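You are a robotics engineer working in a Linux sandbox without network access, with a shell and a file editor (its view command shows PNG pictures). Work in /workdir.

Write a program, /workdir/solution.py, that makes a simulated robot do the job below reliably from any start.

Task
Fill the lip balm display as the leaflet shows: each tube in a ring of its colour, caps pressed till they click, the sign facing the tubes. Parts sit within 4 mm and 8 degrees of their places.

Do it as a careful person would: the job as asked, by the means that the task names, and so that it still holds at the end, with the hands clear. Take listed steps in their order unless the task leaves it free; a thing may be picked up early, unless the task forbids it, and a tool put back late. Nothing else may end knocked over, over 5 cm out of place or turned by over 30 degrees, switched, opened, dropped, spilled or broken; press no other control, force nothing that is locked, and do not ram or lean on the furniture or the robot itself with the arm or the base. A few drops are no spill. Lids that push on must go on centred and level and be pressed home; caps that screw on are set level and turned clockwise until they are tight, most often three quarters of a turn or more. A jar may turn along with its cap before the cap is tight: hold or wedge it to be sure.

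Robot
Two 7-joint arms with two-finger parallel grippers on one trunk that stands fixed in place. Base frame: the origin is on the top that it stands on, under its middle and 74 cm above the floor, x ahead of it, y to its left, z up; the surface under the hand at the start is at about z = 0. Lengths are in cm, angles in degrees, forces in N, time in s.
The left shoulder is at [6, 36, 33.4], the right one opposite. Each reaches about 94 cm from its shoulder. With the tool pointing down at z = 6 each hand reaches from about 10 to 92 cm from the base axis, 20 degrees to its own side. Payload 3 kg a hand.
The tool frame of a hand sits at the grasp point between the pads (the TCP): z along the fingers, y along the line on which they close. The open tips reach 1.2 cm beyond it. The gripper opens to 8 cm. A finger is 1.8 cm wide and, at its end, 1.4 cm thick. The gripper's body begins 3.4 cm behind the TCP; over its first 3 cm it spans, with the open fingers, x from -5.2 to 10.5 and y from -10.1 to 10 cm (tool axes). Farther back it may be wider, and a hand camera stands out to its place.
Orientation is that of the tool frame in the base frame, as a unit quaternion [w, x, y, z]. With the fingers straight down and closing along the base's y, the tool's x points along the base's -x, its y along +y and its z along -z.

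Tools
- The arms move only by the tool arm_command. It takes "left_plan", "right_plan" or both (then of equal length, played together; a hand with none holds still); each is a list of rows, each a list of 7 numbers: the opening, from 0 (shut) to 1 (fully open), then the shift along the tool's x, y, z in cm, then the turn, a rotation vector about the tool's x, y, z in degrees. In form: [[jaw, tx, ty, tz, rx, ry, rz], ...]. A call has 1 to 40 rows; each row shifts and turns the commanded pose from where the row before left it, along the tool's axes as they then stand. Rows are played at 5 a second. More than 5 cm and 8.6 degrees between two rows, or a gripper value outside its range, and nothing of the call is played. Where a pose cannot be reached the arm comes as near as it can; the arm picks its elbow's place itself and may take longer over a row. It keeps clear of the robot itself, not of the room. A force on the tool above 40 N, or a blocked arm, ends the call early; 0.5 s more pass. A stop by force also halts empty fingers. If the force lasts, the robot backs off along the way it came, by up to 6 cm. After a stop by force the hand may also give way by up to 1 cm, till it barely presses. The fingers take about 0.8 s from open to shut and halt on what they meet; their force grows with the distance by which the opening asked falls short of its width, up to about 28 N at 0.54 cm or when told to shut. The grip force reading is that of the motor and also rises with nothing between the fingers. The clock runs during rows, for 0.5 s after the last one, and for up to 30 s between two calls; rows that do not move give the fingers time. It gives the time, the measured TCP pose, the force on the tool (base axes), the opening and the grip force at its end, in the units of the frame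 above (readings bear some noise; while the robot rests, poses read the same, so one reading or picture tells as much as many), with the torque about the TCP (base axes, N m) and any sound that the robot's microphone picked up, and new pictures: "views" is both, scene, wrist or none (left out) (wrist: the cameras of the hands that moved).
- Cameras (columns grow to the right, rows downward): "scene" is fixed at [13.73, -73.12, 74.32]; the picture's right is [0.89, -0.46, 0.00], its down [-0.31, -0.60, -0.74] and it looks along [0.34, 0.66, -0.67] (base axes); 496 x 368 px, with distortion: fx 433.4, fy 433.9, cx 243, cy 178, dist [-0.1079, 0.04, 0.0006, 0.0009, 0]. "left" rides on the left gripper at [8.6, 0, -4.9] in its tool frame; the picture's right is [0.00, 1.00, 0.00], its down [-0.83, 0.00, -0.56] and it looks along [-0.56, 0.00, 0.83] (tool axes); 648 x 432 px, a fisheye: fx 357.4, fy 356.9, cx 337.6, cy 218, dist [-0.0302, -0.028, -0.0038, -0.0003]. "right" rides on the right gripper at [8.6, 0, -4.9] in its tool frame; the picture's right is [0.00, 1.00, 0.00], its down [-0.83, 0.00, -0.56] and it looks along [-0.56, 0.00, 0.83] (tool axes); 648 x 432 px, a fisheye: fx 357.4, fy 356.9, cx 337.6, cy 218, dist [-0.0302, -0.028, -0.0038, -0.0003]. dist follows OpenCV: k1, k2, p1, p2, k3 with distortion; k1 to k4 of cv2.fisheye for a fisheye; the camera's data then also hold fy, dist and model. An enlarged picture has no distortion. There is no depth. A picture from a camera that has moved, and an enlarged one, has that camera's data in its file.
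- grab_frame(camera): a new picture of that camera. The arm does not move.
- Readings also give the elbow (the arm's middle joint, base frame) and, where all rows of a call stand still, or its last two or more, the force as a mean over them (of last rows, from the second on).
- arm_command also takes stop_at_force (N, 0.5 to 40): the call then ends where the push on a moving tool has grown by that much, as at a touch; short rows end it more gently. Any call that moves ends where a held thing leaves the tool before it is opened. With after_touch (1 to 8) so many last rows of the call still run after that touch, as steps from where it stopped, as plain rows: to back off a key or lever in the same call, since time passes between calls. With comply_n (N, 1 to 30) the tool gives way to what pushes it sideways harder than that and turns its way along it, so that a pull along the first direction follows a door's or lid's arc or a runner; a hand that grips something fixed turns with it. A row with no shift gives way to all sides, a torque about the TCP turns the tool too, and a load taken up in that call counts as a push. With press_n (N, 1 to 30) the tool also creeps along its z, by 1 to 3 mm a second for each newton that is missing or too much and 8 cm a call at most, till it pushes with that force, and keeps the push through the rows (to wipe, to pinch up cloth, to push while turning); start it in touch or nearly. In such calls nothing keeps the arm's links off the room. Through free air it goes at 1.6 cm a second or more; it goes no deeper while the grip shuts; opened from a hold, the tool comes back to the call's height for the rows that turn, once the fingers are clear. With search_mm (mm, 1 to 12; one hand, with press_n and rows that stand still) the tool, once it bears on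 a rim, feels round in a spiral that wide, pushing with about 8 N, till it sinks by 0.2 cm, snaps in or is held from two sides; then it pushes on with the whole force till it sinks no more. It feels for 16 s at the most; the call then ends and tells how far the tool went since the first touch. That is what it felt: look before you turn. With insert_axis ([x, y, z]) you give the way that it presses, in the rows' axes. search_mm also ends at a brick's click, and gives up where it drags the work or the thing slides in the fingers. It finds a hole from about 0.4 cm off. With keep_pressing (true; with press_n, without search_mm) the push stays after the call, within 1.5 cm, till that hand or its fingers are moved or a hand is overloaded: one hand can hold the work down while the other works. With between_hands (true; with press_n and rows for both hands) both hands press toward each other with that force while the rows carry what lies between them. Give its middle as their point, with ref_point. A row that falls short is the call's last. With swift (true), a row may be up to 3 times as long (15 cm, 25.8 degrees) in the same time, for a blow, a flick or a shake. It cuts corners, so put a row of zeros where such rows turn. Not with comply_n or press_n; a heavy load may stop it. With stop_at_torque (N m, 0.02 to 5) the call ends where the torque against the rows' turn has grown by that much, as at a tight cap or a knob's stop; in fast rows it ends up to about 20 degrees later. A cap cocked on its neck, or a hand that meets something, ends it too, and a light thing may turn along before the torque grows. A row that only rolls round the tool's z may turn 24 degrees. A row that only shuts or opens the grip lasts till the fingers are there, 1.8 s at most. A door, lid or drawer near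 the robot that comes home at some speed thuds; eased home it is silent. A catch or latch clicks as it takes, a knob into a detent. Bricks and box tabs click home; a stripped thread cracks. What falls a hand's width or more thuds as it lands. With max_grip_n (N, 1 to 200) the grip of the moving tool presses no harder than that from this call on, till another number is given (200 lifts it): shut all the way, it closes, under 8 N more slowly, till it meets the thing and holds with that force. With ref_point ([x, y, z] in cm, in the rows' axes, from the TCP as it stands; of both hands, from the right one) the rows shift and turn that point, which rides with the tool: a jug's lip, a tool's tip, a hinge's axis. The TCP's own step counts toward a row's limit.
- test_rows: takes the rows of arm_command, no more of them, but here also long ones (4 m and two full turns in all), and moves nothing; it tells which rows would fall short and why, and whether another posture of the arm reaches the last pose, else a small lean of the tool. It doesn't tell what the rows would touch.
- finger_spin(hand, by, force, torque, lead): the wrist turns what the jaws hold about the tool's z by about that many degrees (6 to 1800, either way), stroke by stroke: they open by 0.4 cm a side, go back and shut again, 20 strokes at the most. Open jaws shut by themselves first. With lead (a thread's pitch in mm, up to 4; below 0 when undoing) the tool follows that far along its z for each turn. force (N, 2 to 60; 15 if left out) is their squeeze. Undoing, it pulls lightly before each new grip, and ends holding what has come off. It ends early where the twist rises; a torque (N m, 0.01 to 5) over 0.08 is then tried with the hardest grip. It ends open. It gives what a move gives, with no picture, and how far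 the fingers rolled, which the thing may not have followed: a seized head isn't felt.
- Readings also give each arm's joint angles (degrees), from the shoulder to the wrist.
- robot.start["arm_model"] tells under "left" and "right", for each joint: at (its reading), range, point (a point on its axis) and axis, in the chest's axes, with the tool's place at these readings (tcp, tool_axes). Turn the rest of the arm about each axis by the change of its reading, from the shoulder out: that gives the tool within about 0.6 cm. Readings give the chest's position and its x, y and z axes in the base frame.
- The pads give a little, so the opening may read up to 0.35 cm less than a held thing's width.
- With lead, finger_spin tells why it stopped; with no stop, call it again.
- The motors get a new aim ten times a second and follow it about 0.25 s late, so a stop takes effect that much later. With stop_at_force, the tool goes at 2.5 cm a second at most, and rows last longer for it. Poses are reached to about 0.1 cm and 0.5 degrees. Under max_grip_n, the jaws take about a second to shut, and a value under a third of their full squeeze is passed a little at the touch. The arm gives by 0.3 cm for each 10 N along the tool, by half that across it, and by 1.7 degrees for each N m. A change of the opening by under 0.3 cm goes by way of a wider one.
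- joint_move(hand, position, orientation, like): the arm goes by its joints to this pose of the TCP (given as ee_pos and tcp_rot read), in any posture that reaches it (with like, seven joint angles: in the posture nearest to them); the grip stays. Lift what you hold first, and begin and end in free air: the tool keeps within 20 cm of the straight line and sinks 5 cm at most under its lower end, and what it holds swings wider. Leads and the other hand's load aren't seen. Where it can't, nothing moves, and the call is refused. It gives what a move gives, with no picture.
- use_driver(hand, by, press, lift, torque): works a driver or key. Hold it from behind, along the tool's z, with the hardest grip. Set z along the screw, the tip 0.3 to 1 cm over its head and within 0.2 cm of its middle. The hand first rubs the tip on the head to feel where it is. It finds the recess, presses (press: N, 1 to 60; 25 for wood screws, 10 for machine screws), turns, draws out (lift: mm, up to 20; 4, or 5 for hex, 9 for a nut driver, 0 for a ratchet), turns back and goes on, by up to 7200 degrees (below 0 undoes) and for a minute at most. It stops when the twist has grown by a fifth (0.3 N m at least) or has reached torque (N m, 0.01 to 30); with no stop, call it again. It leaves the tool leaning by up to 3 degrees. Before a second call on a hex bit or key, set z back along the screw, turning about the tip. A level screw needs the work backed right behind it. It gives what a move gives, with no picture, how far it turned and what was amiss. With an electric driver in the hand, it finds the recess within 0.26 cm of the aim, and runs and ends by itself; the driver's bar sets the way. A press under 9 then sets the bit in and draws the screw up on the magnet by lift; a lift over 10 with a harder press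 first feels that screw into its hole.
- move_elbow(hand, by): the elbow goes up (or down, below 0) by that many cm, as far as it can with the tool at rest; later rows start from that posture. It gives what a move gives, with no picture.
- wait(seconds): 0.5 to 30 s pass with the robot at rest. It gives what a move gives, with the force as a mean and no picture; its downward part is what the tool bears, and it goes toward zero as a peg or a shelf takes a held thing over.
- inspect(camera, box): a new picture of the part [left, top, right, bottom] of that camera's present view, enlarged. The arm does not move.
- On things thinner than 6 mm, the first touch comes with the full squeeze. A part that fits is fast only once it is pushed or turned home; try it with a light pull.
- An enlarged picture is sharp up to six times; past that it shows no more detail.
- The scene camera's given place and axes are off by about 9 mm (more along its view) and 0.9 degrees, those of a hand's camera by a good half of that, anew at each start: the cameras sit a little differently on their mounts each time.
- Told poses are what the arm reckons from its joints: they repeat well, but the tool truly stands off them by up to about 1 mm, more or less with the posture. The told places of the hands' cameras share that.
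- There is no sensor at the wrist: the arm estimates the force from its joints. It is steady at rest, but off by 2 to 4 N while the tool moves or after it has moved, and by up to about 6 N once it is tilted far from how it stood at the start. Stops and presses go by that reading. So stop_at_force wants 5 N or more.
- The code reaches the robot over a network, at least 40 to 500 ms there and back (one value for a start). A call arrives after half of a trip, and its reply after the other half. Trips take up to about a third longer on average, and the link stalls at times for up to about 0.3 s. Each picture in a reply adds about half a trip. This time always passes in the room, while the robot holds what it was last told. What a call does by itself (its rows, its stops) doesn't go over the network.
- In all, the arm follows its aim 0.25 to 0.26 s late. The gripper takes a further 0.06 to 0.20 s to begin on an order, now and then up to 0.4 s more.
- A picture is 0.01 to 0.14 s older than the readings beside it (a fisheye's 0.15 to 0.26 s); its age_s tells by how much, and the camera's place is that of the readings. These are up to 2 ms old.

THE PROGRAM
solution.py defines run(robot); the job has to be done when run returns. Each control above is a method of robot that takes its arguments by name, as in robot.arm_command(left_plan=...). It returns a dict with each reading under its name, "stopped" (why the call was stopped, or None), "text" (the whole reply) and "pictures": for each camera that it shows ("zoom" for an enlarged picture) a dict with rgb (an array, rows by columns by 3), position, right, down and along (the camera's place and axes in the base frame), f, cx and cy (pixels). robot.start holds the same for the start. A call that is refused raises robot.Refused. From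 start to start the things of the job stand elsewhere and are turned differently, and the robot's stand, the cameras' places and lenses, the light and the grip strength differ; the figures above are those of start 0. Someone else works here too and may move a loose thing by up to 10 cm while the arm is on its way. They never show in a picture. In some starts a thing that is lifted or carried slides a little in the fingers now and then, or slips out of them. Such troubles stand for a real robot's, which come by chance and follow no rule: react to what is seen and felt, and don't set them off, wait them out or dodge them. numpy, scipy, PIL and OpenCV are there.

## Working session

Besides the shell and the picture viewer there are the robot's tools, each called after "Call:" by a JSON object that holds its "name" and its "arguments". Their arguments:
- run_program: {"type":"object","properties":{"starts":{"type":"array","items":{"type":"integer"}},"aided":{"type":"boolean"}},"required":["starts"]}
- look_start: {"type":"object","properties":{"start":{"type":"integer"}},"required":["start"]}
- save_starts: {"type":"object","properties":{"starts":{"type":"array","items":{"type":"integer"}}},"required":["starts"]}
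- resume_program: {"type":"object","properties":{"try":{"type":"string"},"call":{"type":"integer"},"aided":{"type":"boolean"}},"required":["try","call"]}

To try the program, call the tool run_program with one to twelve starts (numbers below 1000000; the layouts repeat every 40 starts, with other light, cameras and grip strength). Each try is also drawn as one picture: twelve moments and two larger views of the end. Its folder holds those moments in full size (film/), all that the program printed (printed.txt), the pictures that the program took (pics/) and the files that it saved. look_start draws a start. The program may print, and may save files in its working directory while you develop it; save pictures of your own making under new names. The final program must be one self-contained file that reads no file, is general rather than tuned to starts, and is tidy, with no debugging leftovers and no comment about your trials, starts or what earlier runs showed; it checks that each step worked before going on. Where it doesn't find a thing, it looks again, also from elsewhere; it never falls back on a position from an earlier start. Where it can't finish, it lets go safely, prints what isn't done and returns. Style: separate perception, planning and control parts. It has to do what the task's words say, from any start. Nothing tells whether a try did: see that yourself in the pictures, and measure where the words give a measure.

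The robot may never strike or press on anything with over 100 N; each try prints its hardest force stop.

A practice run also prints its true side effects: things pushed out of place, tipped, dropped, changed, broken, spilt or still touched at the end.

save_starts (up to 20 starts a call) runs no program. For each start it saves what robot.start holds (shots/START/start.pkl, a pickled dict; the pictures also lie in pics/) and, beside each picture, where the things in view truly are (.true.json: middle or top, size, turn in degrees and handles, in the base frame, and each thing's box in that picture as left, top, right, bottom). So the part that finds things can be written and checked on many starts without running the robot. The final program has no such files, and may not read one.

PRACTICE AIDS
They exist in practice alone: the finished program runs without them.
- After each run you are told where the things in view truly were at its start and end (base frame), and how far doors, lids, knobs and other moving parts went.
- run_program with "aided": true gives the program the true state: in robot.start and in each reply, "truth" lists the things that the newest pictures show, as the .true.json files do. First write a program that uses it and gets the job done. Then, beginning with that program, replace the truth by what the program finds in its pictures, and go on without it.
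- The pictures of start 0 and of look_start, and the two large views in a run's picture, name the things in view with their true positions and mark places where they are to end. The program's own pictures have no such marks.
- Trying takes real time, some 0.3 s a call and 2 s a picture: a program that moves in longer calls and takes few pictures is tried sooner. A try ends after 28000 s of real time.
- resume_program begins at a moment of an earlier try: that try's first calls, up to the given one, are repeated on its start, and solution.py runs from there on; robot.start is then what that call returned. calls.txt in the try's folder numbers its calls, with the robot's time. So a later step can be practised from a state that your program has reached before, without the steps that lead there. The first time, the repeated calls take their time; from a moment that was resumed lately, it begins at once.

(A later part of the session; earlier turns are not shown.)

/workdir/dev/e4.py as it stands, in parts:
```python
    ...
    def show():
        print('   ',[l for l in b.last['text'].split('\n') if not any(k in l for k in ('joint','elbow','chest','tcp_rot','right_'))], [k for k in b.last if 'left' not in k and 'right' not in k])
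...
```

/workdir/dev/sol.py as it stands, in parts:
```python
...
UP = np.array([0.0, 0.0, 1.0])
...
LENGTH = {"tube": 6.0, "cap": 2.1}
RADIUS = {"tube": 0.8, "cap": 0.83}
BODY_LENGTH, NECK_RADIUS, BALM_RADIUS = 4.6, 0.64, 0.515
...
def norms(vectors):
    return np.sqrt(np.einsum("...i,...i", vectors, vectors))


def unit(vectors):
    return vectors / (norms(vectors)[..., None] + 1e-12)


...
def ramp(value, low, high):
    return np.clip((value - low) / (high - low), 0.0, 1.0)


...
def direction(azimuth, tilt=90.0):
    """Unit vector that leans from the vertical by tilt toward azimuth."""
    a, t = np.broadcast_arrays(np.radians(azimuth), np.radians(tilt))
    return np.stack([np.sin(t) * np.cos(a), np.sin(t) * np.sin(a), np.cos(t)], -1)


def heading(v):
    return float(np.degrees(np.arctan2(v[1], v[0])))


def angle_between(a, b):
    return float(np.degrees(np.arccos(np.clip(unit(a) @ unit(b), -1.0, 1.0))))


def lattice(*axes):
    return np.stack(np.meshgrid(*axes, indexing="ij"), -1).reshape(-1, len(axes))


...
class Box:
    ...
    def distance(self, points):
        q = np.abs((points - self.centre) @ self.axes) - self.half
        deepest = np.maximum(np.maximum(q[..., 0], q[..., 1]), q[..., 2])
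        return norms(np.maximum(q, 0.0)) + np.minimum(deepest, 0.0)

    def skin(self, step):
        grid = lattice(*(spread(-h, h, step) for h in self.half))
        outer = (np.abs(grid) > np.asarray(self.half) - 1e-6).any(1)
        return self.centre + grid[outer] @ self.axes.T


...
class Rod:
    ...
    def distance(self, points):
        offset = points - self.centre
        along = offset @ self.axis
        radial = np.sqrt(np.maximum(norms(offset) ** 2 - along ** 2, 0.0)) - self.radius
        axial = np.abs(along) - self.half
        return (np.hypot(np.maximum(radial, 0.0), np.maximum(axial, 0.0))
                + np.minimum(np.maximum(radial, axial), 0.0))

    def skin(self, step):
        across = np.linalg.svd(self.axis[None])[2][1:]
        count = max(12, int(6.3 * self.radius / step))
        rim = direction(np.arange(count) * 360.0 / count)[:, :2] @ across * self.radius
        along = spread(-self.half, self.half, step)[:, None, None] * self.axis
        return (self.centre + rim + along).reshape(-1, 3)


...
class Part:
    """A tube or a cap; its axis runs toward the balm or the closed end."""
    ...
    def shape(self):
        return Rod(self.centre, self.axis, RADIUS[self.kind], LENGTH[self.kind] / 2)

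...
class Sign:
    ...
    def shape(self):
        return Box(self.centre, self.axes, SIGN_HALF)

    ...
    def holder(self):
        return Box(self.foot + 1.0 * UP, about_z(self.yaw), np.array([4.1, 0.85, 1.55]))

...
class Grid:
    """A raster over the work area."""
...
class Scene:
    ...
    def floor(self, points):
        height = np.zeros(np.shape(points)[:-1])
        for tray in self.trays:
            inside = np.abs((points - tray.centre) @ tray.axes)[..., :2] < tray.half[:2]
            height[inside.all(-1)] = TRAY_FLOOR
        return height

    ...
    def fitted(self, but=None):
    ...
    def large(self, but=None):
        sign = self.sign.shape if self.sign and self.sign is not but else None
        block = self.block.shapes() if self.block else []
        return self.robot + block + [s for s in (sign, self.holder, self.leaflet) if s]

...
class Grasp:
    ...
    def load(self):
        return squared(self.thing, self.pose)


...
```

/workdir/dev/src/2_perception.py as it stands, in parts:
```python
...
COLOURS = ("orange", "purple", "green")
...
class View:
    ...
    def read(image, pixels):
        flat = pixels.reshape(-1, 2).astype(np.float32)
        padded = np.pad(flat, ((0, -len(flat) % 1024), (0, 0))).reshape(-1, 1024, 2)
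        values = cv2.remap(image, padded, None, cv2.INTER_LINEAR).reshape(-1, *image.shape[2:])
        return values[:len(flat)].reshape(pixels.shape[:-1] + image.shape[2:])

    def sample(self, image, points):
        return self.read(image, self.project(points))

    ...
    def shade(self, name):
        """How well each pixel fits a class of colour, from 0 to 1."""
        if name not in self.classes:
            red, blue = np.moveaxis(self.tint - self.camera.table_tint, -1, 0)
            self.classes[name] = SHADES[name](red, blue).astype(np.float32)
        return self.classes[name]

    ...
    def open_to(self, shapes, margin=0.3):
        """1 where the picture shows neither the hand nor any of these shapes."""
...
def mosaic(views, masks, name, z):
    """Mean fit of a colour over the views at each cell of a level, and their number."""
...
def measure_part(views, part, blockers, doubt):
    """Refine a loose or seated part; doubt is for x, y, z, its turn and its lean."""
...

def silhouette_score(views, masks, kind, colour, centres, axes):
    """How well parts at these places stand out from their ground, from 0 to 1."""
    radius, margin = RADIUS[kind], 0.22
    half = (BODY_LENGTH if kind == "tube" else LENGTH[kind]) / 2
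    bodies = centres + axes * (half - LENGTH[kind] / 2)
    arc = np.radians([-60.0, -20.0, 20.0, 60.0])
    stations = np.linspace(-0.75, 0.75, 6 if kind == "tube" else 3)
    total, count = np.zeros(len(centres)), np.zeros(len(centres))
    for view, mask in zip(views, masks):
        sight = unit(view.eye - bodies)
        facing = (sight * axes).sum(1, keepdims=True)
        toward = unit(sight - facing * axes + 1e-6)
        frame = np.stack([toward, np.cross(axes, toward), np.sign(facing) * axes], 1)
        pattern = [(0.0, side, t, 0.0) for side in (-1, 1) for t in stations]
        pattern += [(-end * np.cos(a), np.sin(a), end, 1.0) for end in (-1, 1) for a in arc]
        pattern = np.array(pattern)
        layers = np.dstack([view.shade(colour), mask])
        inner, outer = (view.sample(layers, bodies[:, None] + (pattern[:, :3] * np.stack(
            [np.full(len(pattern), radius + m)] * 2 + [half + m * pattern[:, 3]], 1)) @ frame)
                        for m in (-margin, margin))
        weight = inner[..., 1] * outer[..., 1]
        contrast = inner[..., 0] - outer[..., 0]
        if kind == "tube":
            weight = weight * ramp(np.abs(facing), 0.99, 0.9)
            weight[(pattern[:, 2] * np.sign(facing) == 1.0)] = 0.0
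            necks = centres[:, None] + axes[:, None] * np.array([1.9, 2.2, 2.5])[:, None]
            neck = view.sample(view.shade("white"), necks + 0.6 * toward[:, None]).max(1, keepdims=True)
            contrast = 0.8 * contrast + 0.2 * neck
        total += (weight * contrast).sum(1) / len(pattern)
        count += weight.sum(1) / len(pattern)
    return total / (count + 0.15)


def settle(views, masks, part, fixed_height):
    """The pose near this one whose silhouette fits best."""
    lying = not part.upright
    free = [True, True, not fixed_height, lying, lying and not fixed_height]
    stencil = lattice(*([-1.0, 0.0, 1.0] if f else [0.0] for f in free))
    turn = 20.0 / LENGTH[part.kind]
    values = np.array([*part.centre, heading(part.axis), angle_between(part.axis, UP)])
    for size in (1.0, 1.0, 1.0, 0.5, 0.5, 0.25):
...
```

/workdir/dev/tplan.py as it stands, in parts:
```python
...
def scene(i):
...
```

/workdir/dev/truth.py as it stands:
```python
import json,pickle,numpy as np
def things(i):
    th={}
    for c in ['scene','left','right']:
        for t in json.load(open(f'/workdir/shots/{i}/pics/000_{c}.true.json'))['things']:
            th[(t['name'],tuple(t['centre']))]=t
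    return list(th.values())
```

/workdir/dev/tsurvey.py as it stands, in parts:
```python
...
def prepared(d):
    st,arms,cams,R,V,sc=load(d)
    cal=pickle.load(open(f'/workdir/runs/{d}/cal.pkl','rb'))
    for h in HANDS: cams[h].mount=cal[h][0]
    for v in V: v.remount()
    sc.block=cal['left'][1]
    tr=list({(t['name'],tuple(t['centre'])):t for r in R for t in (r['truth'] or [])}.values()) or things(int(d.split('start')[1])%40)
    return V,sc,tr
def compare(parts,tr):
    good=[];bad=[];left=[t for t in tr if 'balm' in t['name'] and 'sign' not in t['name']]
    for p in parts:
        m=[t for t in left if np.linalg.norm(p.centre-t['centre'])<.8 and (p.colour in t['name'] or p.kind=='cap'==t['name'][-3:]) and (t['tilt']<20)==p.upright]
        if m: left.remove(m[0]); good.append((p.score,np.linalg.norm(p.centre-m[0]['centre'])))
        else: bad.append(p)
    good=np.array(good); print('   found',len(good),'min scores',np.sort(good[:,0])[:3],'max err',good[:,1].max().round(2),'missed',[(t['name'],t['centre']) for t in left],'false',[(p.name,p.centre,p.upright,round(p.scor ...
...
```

View /workdir/dev/v.png

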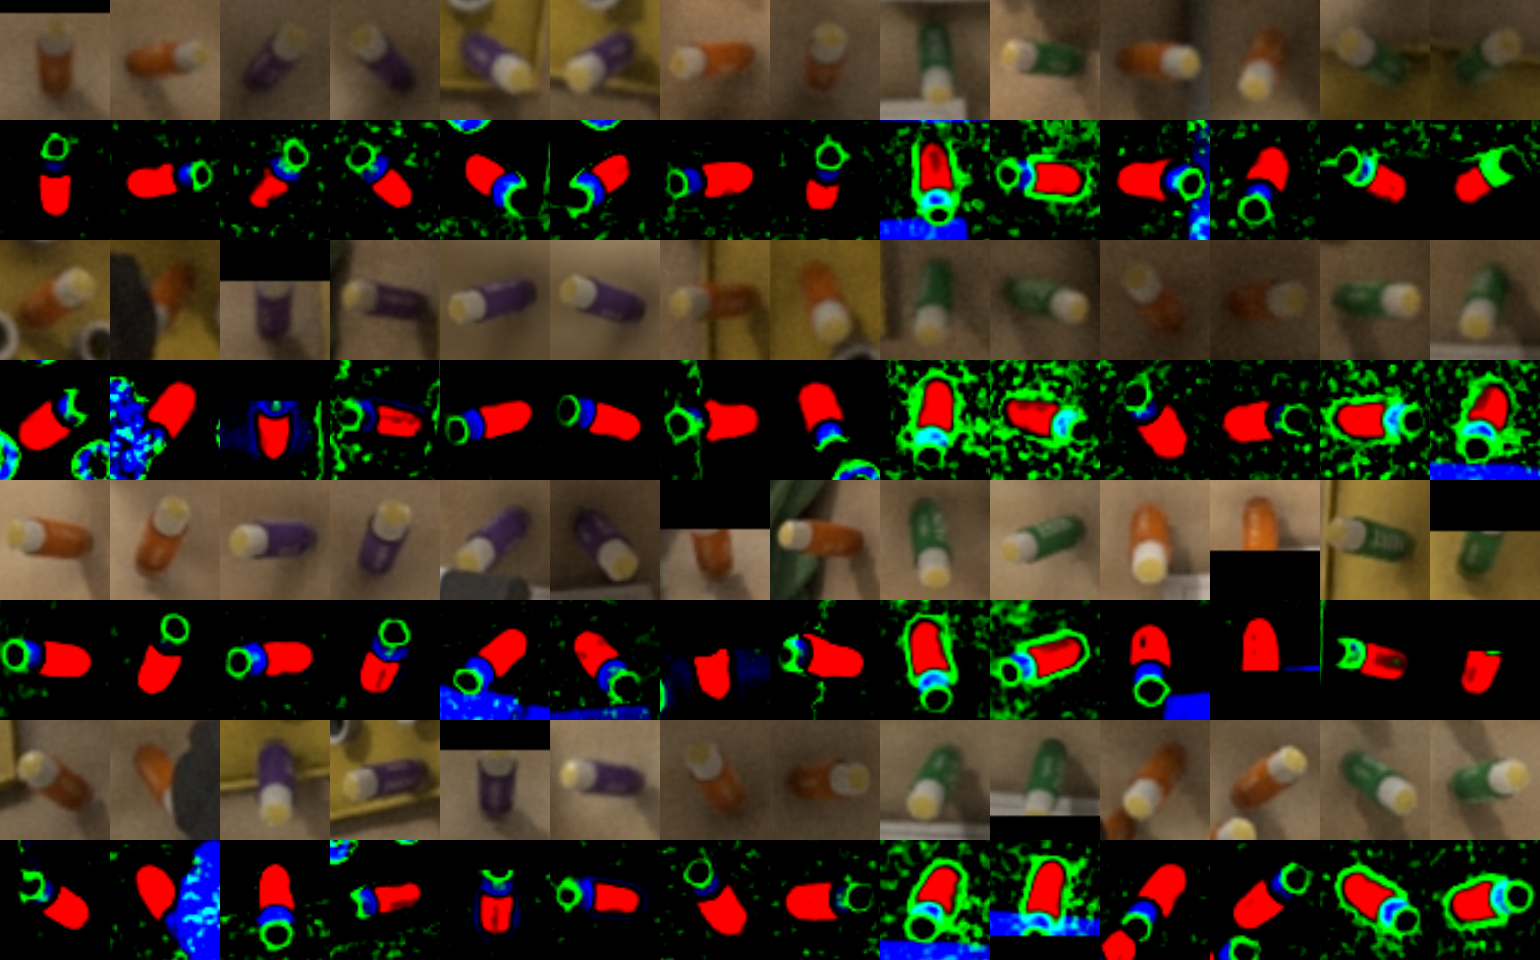

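```bash
cd /workdir/dev && python - <<'E'
s=open('src/2_perception.py').read()
a=s.index('def silhouette_score(')
new='''def silhouette_score(views, masks, kind, colour, centres, axes):
    """How well parts at these places stand out from their ground on all sides, from 0 to 1."""
    tube, margin = kind == "tube", 0.22
    half = (BODY_LENGTH if tube else LENGTH[kind]) / 2
    bodies = centres + axes * (half - LENGTH[kind] / 2)
    stations = np.linspace(-0.4 if tube else -0.75, 0.75, 4)
    pattern = np.array([(0.0, side, t, 0.0) for side in (-1, 1) for t in stations]
                       + [(-end * np.cos(a), np.sin(a), end, 1.0) for end in (-1, 1)
                          for a in np.radians([-60.0, -20.0, 20.0, 60.0])])
    total, count = np.zeros(len(centres)), np.zeros(len(centres))
    for view, mask in zip(views, masks):
        sight = unit(view.eye - bodies)
        facing = (sight * axes).sum(1, keepdims=True)
        toward = unit(sight - facing * axes + 1e-6)
        frame = np.stack([toward * np.sign(facing), np.cross(axes, toward), axes], 1)
        layers = np.dstack([view.shade(colour), mask])
        inner, outer = (view.sample(layers, bodies[:, None] + (pattern[:, :3] * np.stack(
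            [np.full(16, RADIUS[kind] + m)] * 2 + [half + m * pattern[:, 3]], 1)) @ frame)
                        for m in (-margin, margin))
        shown = (inner[..., 1] * outer[..., 1]).reshape(-1, 4, 4)
        weight = shown.mean(2)
        contrast = (shown * (inner[..., 0] - outer[..., 0]).reshape(-1, 4, 4)).mean(2) / (weight + 1e-6)
        needed = np.ones(4)
        if tube:
            spots = (centres + 0.6 * toward)[:, None] + axes[:, None] * np.array([0.3, 0.9, 2.0, 2.4])[:, None]
            pallor = view.sample(view.pallor, spots)[..., 0] + 0.03
            contrast[:, 3] = ramp(pallor[:, 2:].mean(1) / pallor[:, :2].mean(1), 1.15, 1.7)
            weight, needed[2] = weight * ramp(np.abs(facing), 0.99, 0.9), 0.0
        mean = (weight * contrast).sum(1) / (weight.sum(1) + 1e-6)
        worst = (mean[:, None] + needed * weight * (contrast - mean[:, None])).min(1)
        trust = weight.mean(1) ** 2 * np.minimum(45.0 / norms(view.eye - bodies), 2.0) ** 2
        total += trust * (mean + worst) / 2
        count += trust
    return total / (count + 0.15)


def settle(views, masks, part):
    """The pose near this one whose silhouette fits best. Only a lying part may be propped up."""
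    lying = not part.upright
    propped = lying and len(views) > 2
    stencil = lattice(*([-1.0, 0.0, 1.0] if free else [0.0] for free in (True, True, propped, lying, propped)))
    turn = 20.0 / LENGTH[part.kind]
    values = np.array([*part.centre, heading(part.axis), angle_between(part.axis, UP)])
    for size in (1.0, 1.0, 1.0, 0.5, 0.5, 0.25):
        trials = values + size * stencil * [0.15, 0.15, 0.15, turn, turn]
        axes, rise = direction(*trials[:, 3:].T), trials[:, 2] - part.centre[2]
        scores = silhouette_score(views, masks, part.kind, part.colour, trials[:, :3], axes)
        scores -= 0.2 * np.abs(rise) + lying * 2.0 * np.maximum(np.abs(axes[:, 2]) * LENGTH[part.kind] / 2 - rise, 0.0)
        values = trials[np.argmax(scores - 1e-3 * np.abs(stencil).sum(1))]
    return replace(part, centre=values[:3], axis=direction(*values[3:]), score=float(scores.max()))


def find_parts(views, scene, near=None, within=np.inf):
    """All loose tubes and caps, standing or lying, that the views show."""
    known = scene.large() + scene.fitted()
    masks = [view.open_to(known) for view in views]
    plane = Grid.plane(0.0)
    area = np.min([shape.distance(plane + UP) for shape in known], axis=0) > 0.3
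    if near is not None:
        area &= np.linalg.norm(plane[..., :2] - near[:2], axis=-1) < within
    trials = []
    for colour in ("white", *COLOURS):
        kind = "cap" if colour == "white" else "tube"
        for height, turns in ((LENGTH[kind] / 2, [None]), (RADIUS[kind], np.arange(0.0, 360.0, 15.0))):
            fits = mosaic(views, masks, colour, height + 0.3)[0].astype(np.float32)
            core, ground = (cv2.GaussianBlur(fits, (0, 0), sigma / Grid.STEP) for sigma in (0.3, 1.4))
            seeds = area & (core > 0.4) & (core - ground > 0.17)
            if len(turns) > 1:
                seeds[1::2], seeds[:, 1::2] = False, False
            centres = plane[seeds] + (scene.floor(plane[seeds]) + height)[:, None] * UP
            for turn in turns[:12 if kind == "cap" else None] if seeds.any() else ():
                axis = UP if turn is None else direction(turn)
                scores = silhouette_score(views, masks, kind, colour, centres, np.tile(axis, (len(centres), 1)))
                trials += [Part(kind, colour, c, axis, s) for c, s in zip(centres, scores) if s > 0.17]
    parts = []
    while trials:
        first = max(trials, key=lambda p: p.score)
        group = [p for p in trials if p.colour == first.colour and first.shape.distance(p.centre) < 0.6]
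        trials = [p for p in trials if p not in group]
        rivals = [max(kin, key=lambda p: p.score)
                  for kin in ([p for p in group if p.upright == up] for up in (True, False)) if kin]
        part = max((settle(views, masks, p) for p in rivals), key=lambda p: p.score + 0.04 * p.upright)
        if part.score > 0.2 and all(other.shape.distance(part.shape.skin(0.5)).min() > -0.3 for other in parts):
            parts.append(part)
    return parts
'''
open('src/2_perception.py','w').write(s[:a]+new)
E
cat > t3.py <<'E'
from tsurvey import *
G=[];B=[]
for d in '010_start4 011_start40 011_start42 011_start45 011_start49 011_start65 011_start66'.split():
    V,sc,tr=prepared(d); V=V[:12]
    sc.sign,sc.leaflet,sc.trays=pickle.load(open(f'/workdir/runs/{d}/big.pkl','rb')); sc.holder=sc.sign.holder()
    t=time.time(); P=find_parts(V,sc); print(round(time.time()-t,1),end=''); compare(P,tr)
    for p in P:
        m=[t for t in tr if 'balm' in t['name'] and np.linalg.norm(p.centre-t['centre'])<.9]
        near=[v for v in V if norms(v.eye-p.centre)<48]
        q,sup=measure_part(near,p,sc.large()+[o.shape for o in P if o is not p],[.3,.3,.3,10*(not p.upright)+.01,.01])
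        (G if m else B).append([p.score,sup,p.kind=='cap',p.upright,*(p.centre-m[0]['centre'] if m else p.centre),*(q.centre-m[0]['centre'] if m else q.centre)])
G=np.array(G);B=np.array(B)
for k in (0,1):
    g=G[G[:,2]==k]; print('kind',k,'score',np.percentile(g[:,0],[0,5,20,50]),'sup',np.percentile(g[:,1],[0,5,20,50]),'err',g[:,4:].mean(0),g[:,4:].std(0),np.abs(g[:,4:]).max(0))
print(G[np.argsort(G[:,0])[:8]]); print(B[np.argsort(-B[:,0])[:10],:7])
E
OMP_NUM_THREADS=1 python t3.py | cut -c1-200
```

```text
6.4   found 14 min scores [0.54 0.56 0.57] max err 0.28 missed [] false [('green tube', array([ 28. , -38.5,   0.8]), np.False_, 0.25), ('green tube', array([ 35.39, -39.04,   0.8 ]), np.False_, 0.24)
5.1   found 14 min scores [0.36 0.42 0.43] max err 0.33 missed [] false [('green tube', array([ 35.5, -55. ,   0.8]), np.False_, 0.3), ('green tube', array([ 27.96, -53.5 ,   0.8 ]), np.False_, 0.23),
5.2   found 14 min scores [0.48 0.49 0.53] max err 0.28 missed [] false [('green tube', array([ 36.96, -61.15,   0.8 ]), np.False_, 0.4), ('green tube', array([ 27.93, -59.07,   0.8 ]), np.False_, 0.3
5.3   found 14 min scores [0.33 0.48 0.54] max err 0.32 missed [] false [('green tube', array([ 34.57, -49.5 ,   0.8 ]), np.False_, 0.3), ('green tube', array([ 28.26, -48.58,   0.8 ]), np.False_, 0.2
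6.0   found 14 min scores [0.39 0.51 0.57] max err 0.27 missed [] false [('green tube', array([ 35.31, -50.04,   0.8 ]), np.False_, 0.33), ('white cap', array([39.43, 47.  ,  1.05]), np.True_, 0.21), 
6.0   found 14 min scores [0.49 0.52 0.52] max err 0.19 missed [] false [('green tube', array([ 34.85, -49.54,   0.8 ]), np.False_, 0.31), ('green tube', array([ 28.  , -48.35,   0.8 ]), np.False_, 0.
5.3   found 14 min scores [0.4  0.41 0.49] max err 0.25 missed [] false [('green tube', array([ 35.46, -60.  ,   0.8 ]), np.False_, 0.32), ('green tube', array([ 28.  , -58.96,   0.8 ]), np.False_, 0.
kind 0 score [0.33 0.42 0.5  0.63] sup [0.51 0.55 0.59 0.63] err [-0.04 -0.02  0.   -0.03 -0.04  0.04] [0.07 0.09 0.   0.06 0.08 0.12] [0.2  0.25 0.   0.15 0.27 0.35]
kind 1 score [0.36 0.46 0.54 0.63] sup [0.69 0.75 0.83 0.87] err [-0.11 -0.05 -0.03 -0.07 -0.03 -0.01] [0.08 0.07 0.06 0.07 0.06 0.08] [0.27 0.26 0.29 0.23 0.14 0.2 ]
[[ 0.33  0.67  0.    1.   -0.05 -0.09  0.   -0.   -0.13  0.01]
 [ 0.36  0.82  1.    1.   -0.1  -0.07 -0.05 -0.09 -0.12  0.03]
 [ 0.39  0.58  0.    1.   -0.04 -0.14  0.   -0.   -0.11  0.35]
 [ 0.4   0.76  1.    1.   -0.2  -0.02 -0.05 -0.09 -0.03  0.01]
 [ 0.41  0.71  0.    1.   -0.06 -0.06  0.   -0.08  0.04  0.02]
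 [ 0.42  0.64  0.    1.   -0.15  0.03  0.   -0.06 -0.06  0.3 ]
 [ 0.43  0.92  1.    1.   -0.08 -0.12 -0.05 -0.03 -0.13 -0.07]
 [ 0.43  0.66  0.    1.   -0.05 -0.05  0.   -0.04 -0.04 -0.15]]
[[  0.4    0.64   0.     0.    36.96 -61.15   0.8 ]
 [  0.33   0.39   0.     0.    27.93 -59.07   0.8 ]
 [  0.33   0.46   0.     0.    35.31 -50.04   0.8 ]
 [  0.32   0.48   0.     0.    35.46 -60.     0.8 ]
 [  0.31   0.4    0.     0.    34.85 -49.54   0.8 ]
 [  0.3    0.5    0.     0.    34.57 -49.5    0.8 ]
 [  0.3    0.54   0.     0.    35.5  -55.     0.8 ]
 [  0.28   0.38   0.     0.    28.26 -48.58   0.8 ]
 [  0.26   0.32   0.     0.    27.61 -49.15   0.8 ]
 [  0.25   0.42   0.     0.    28.   -48.35   0.8 ]]
```

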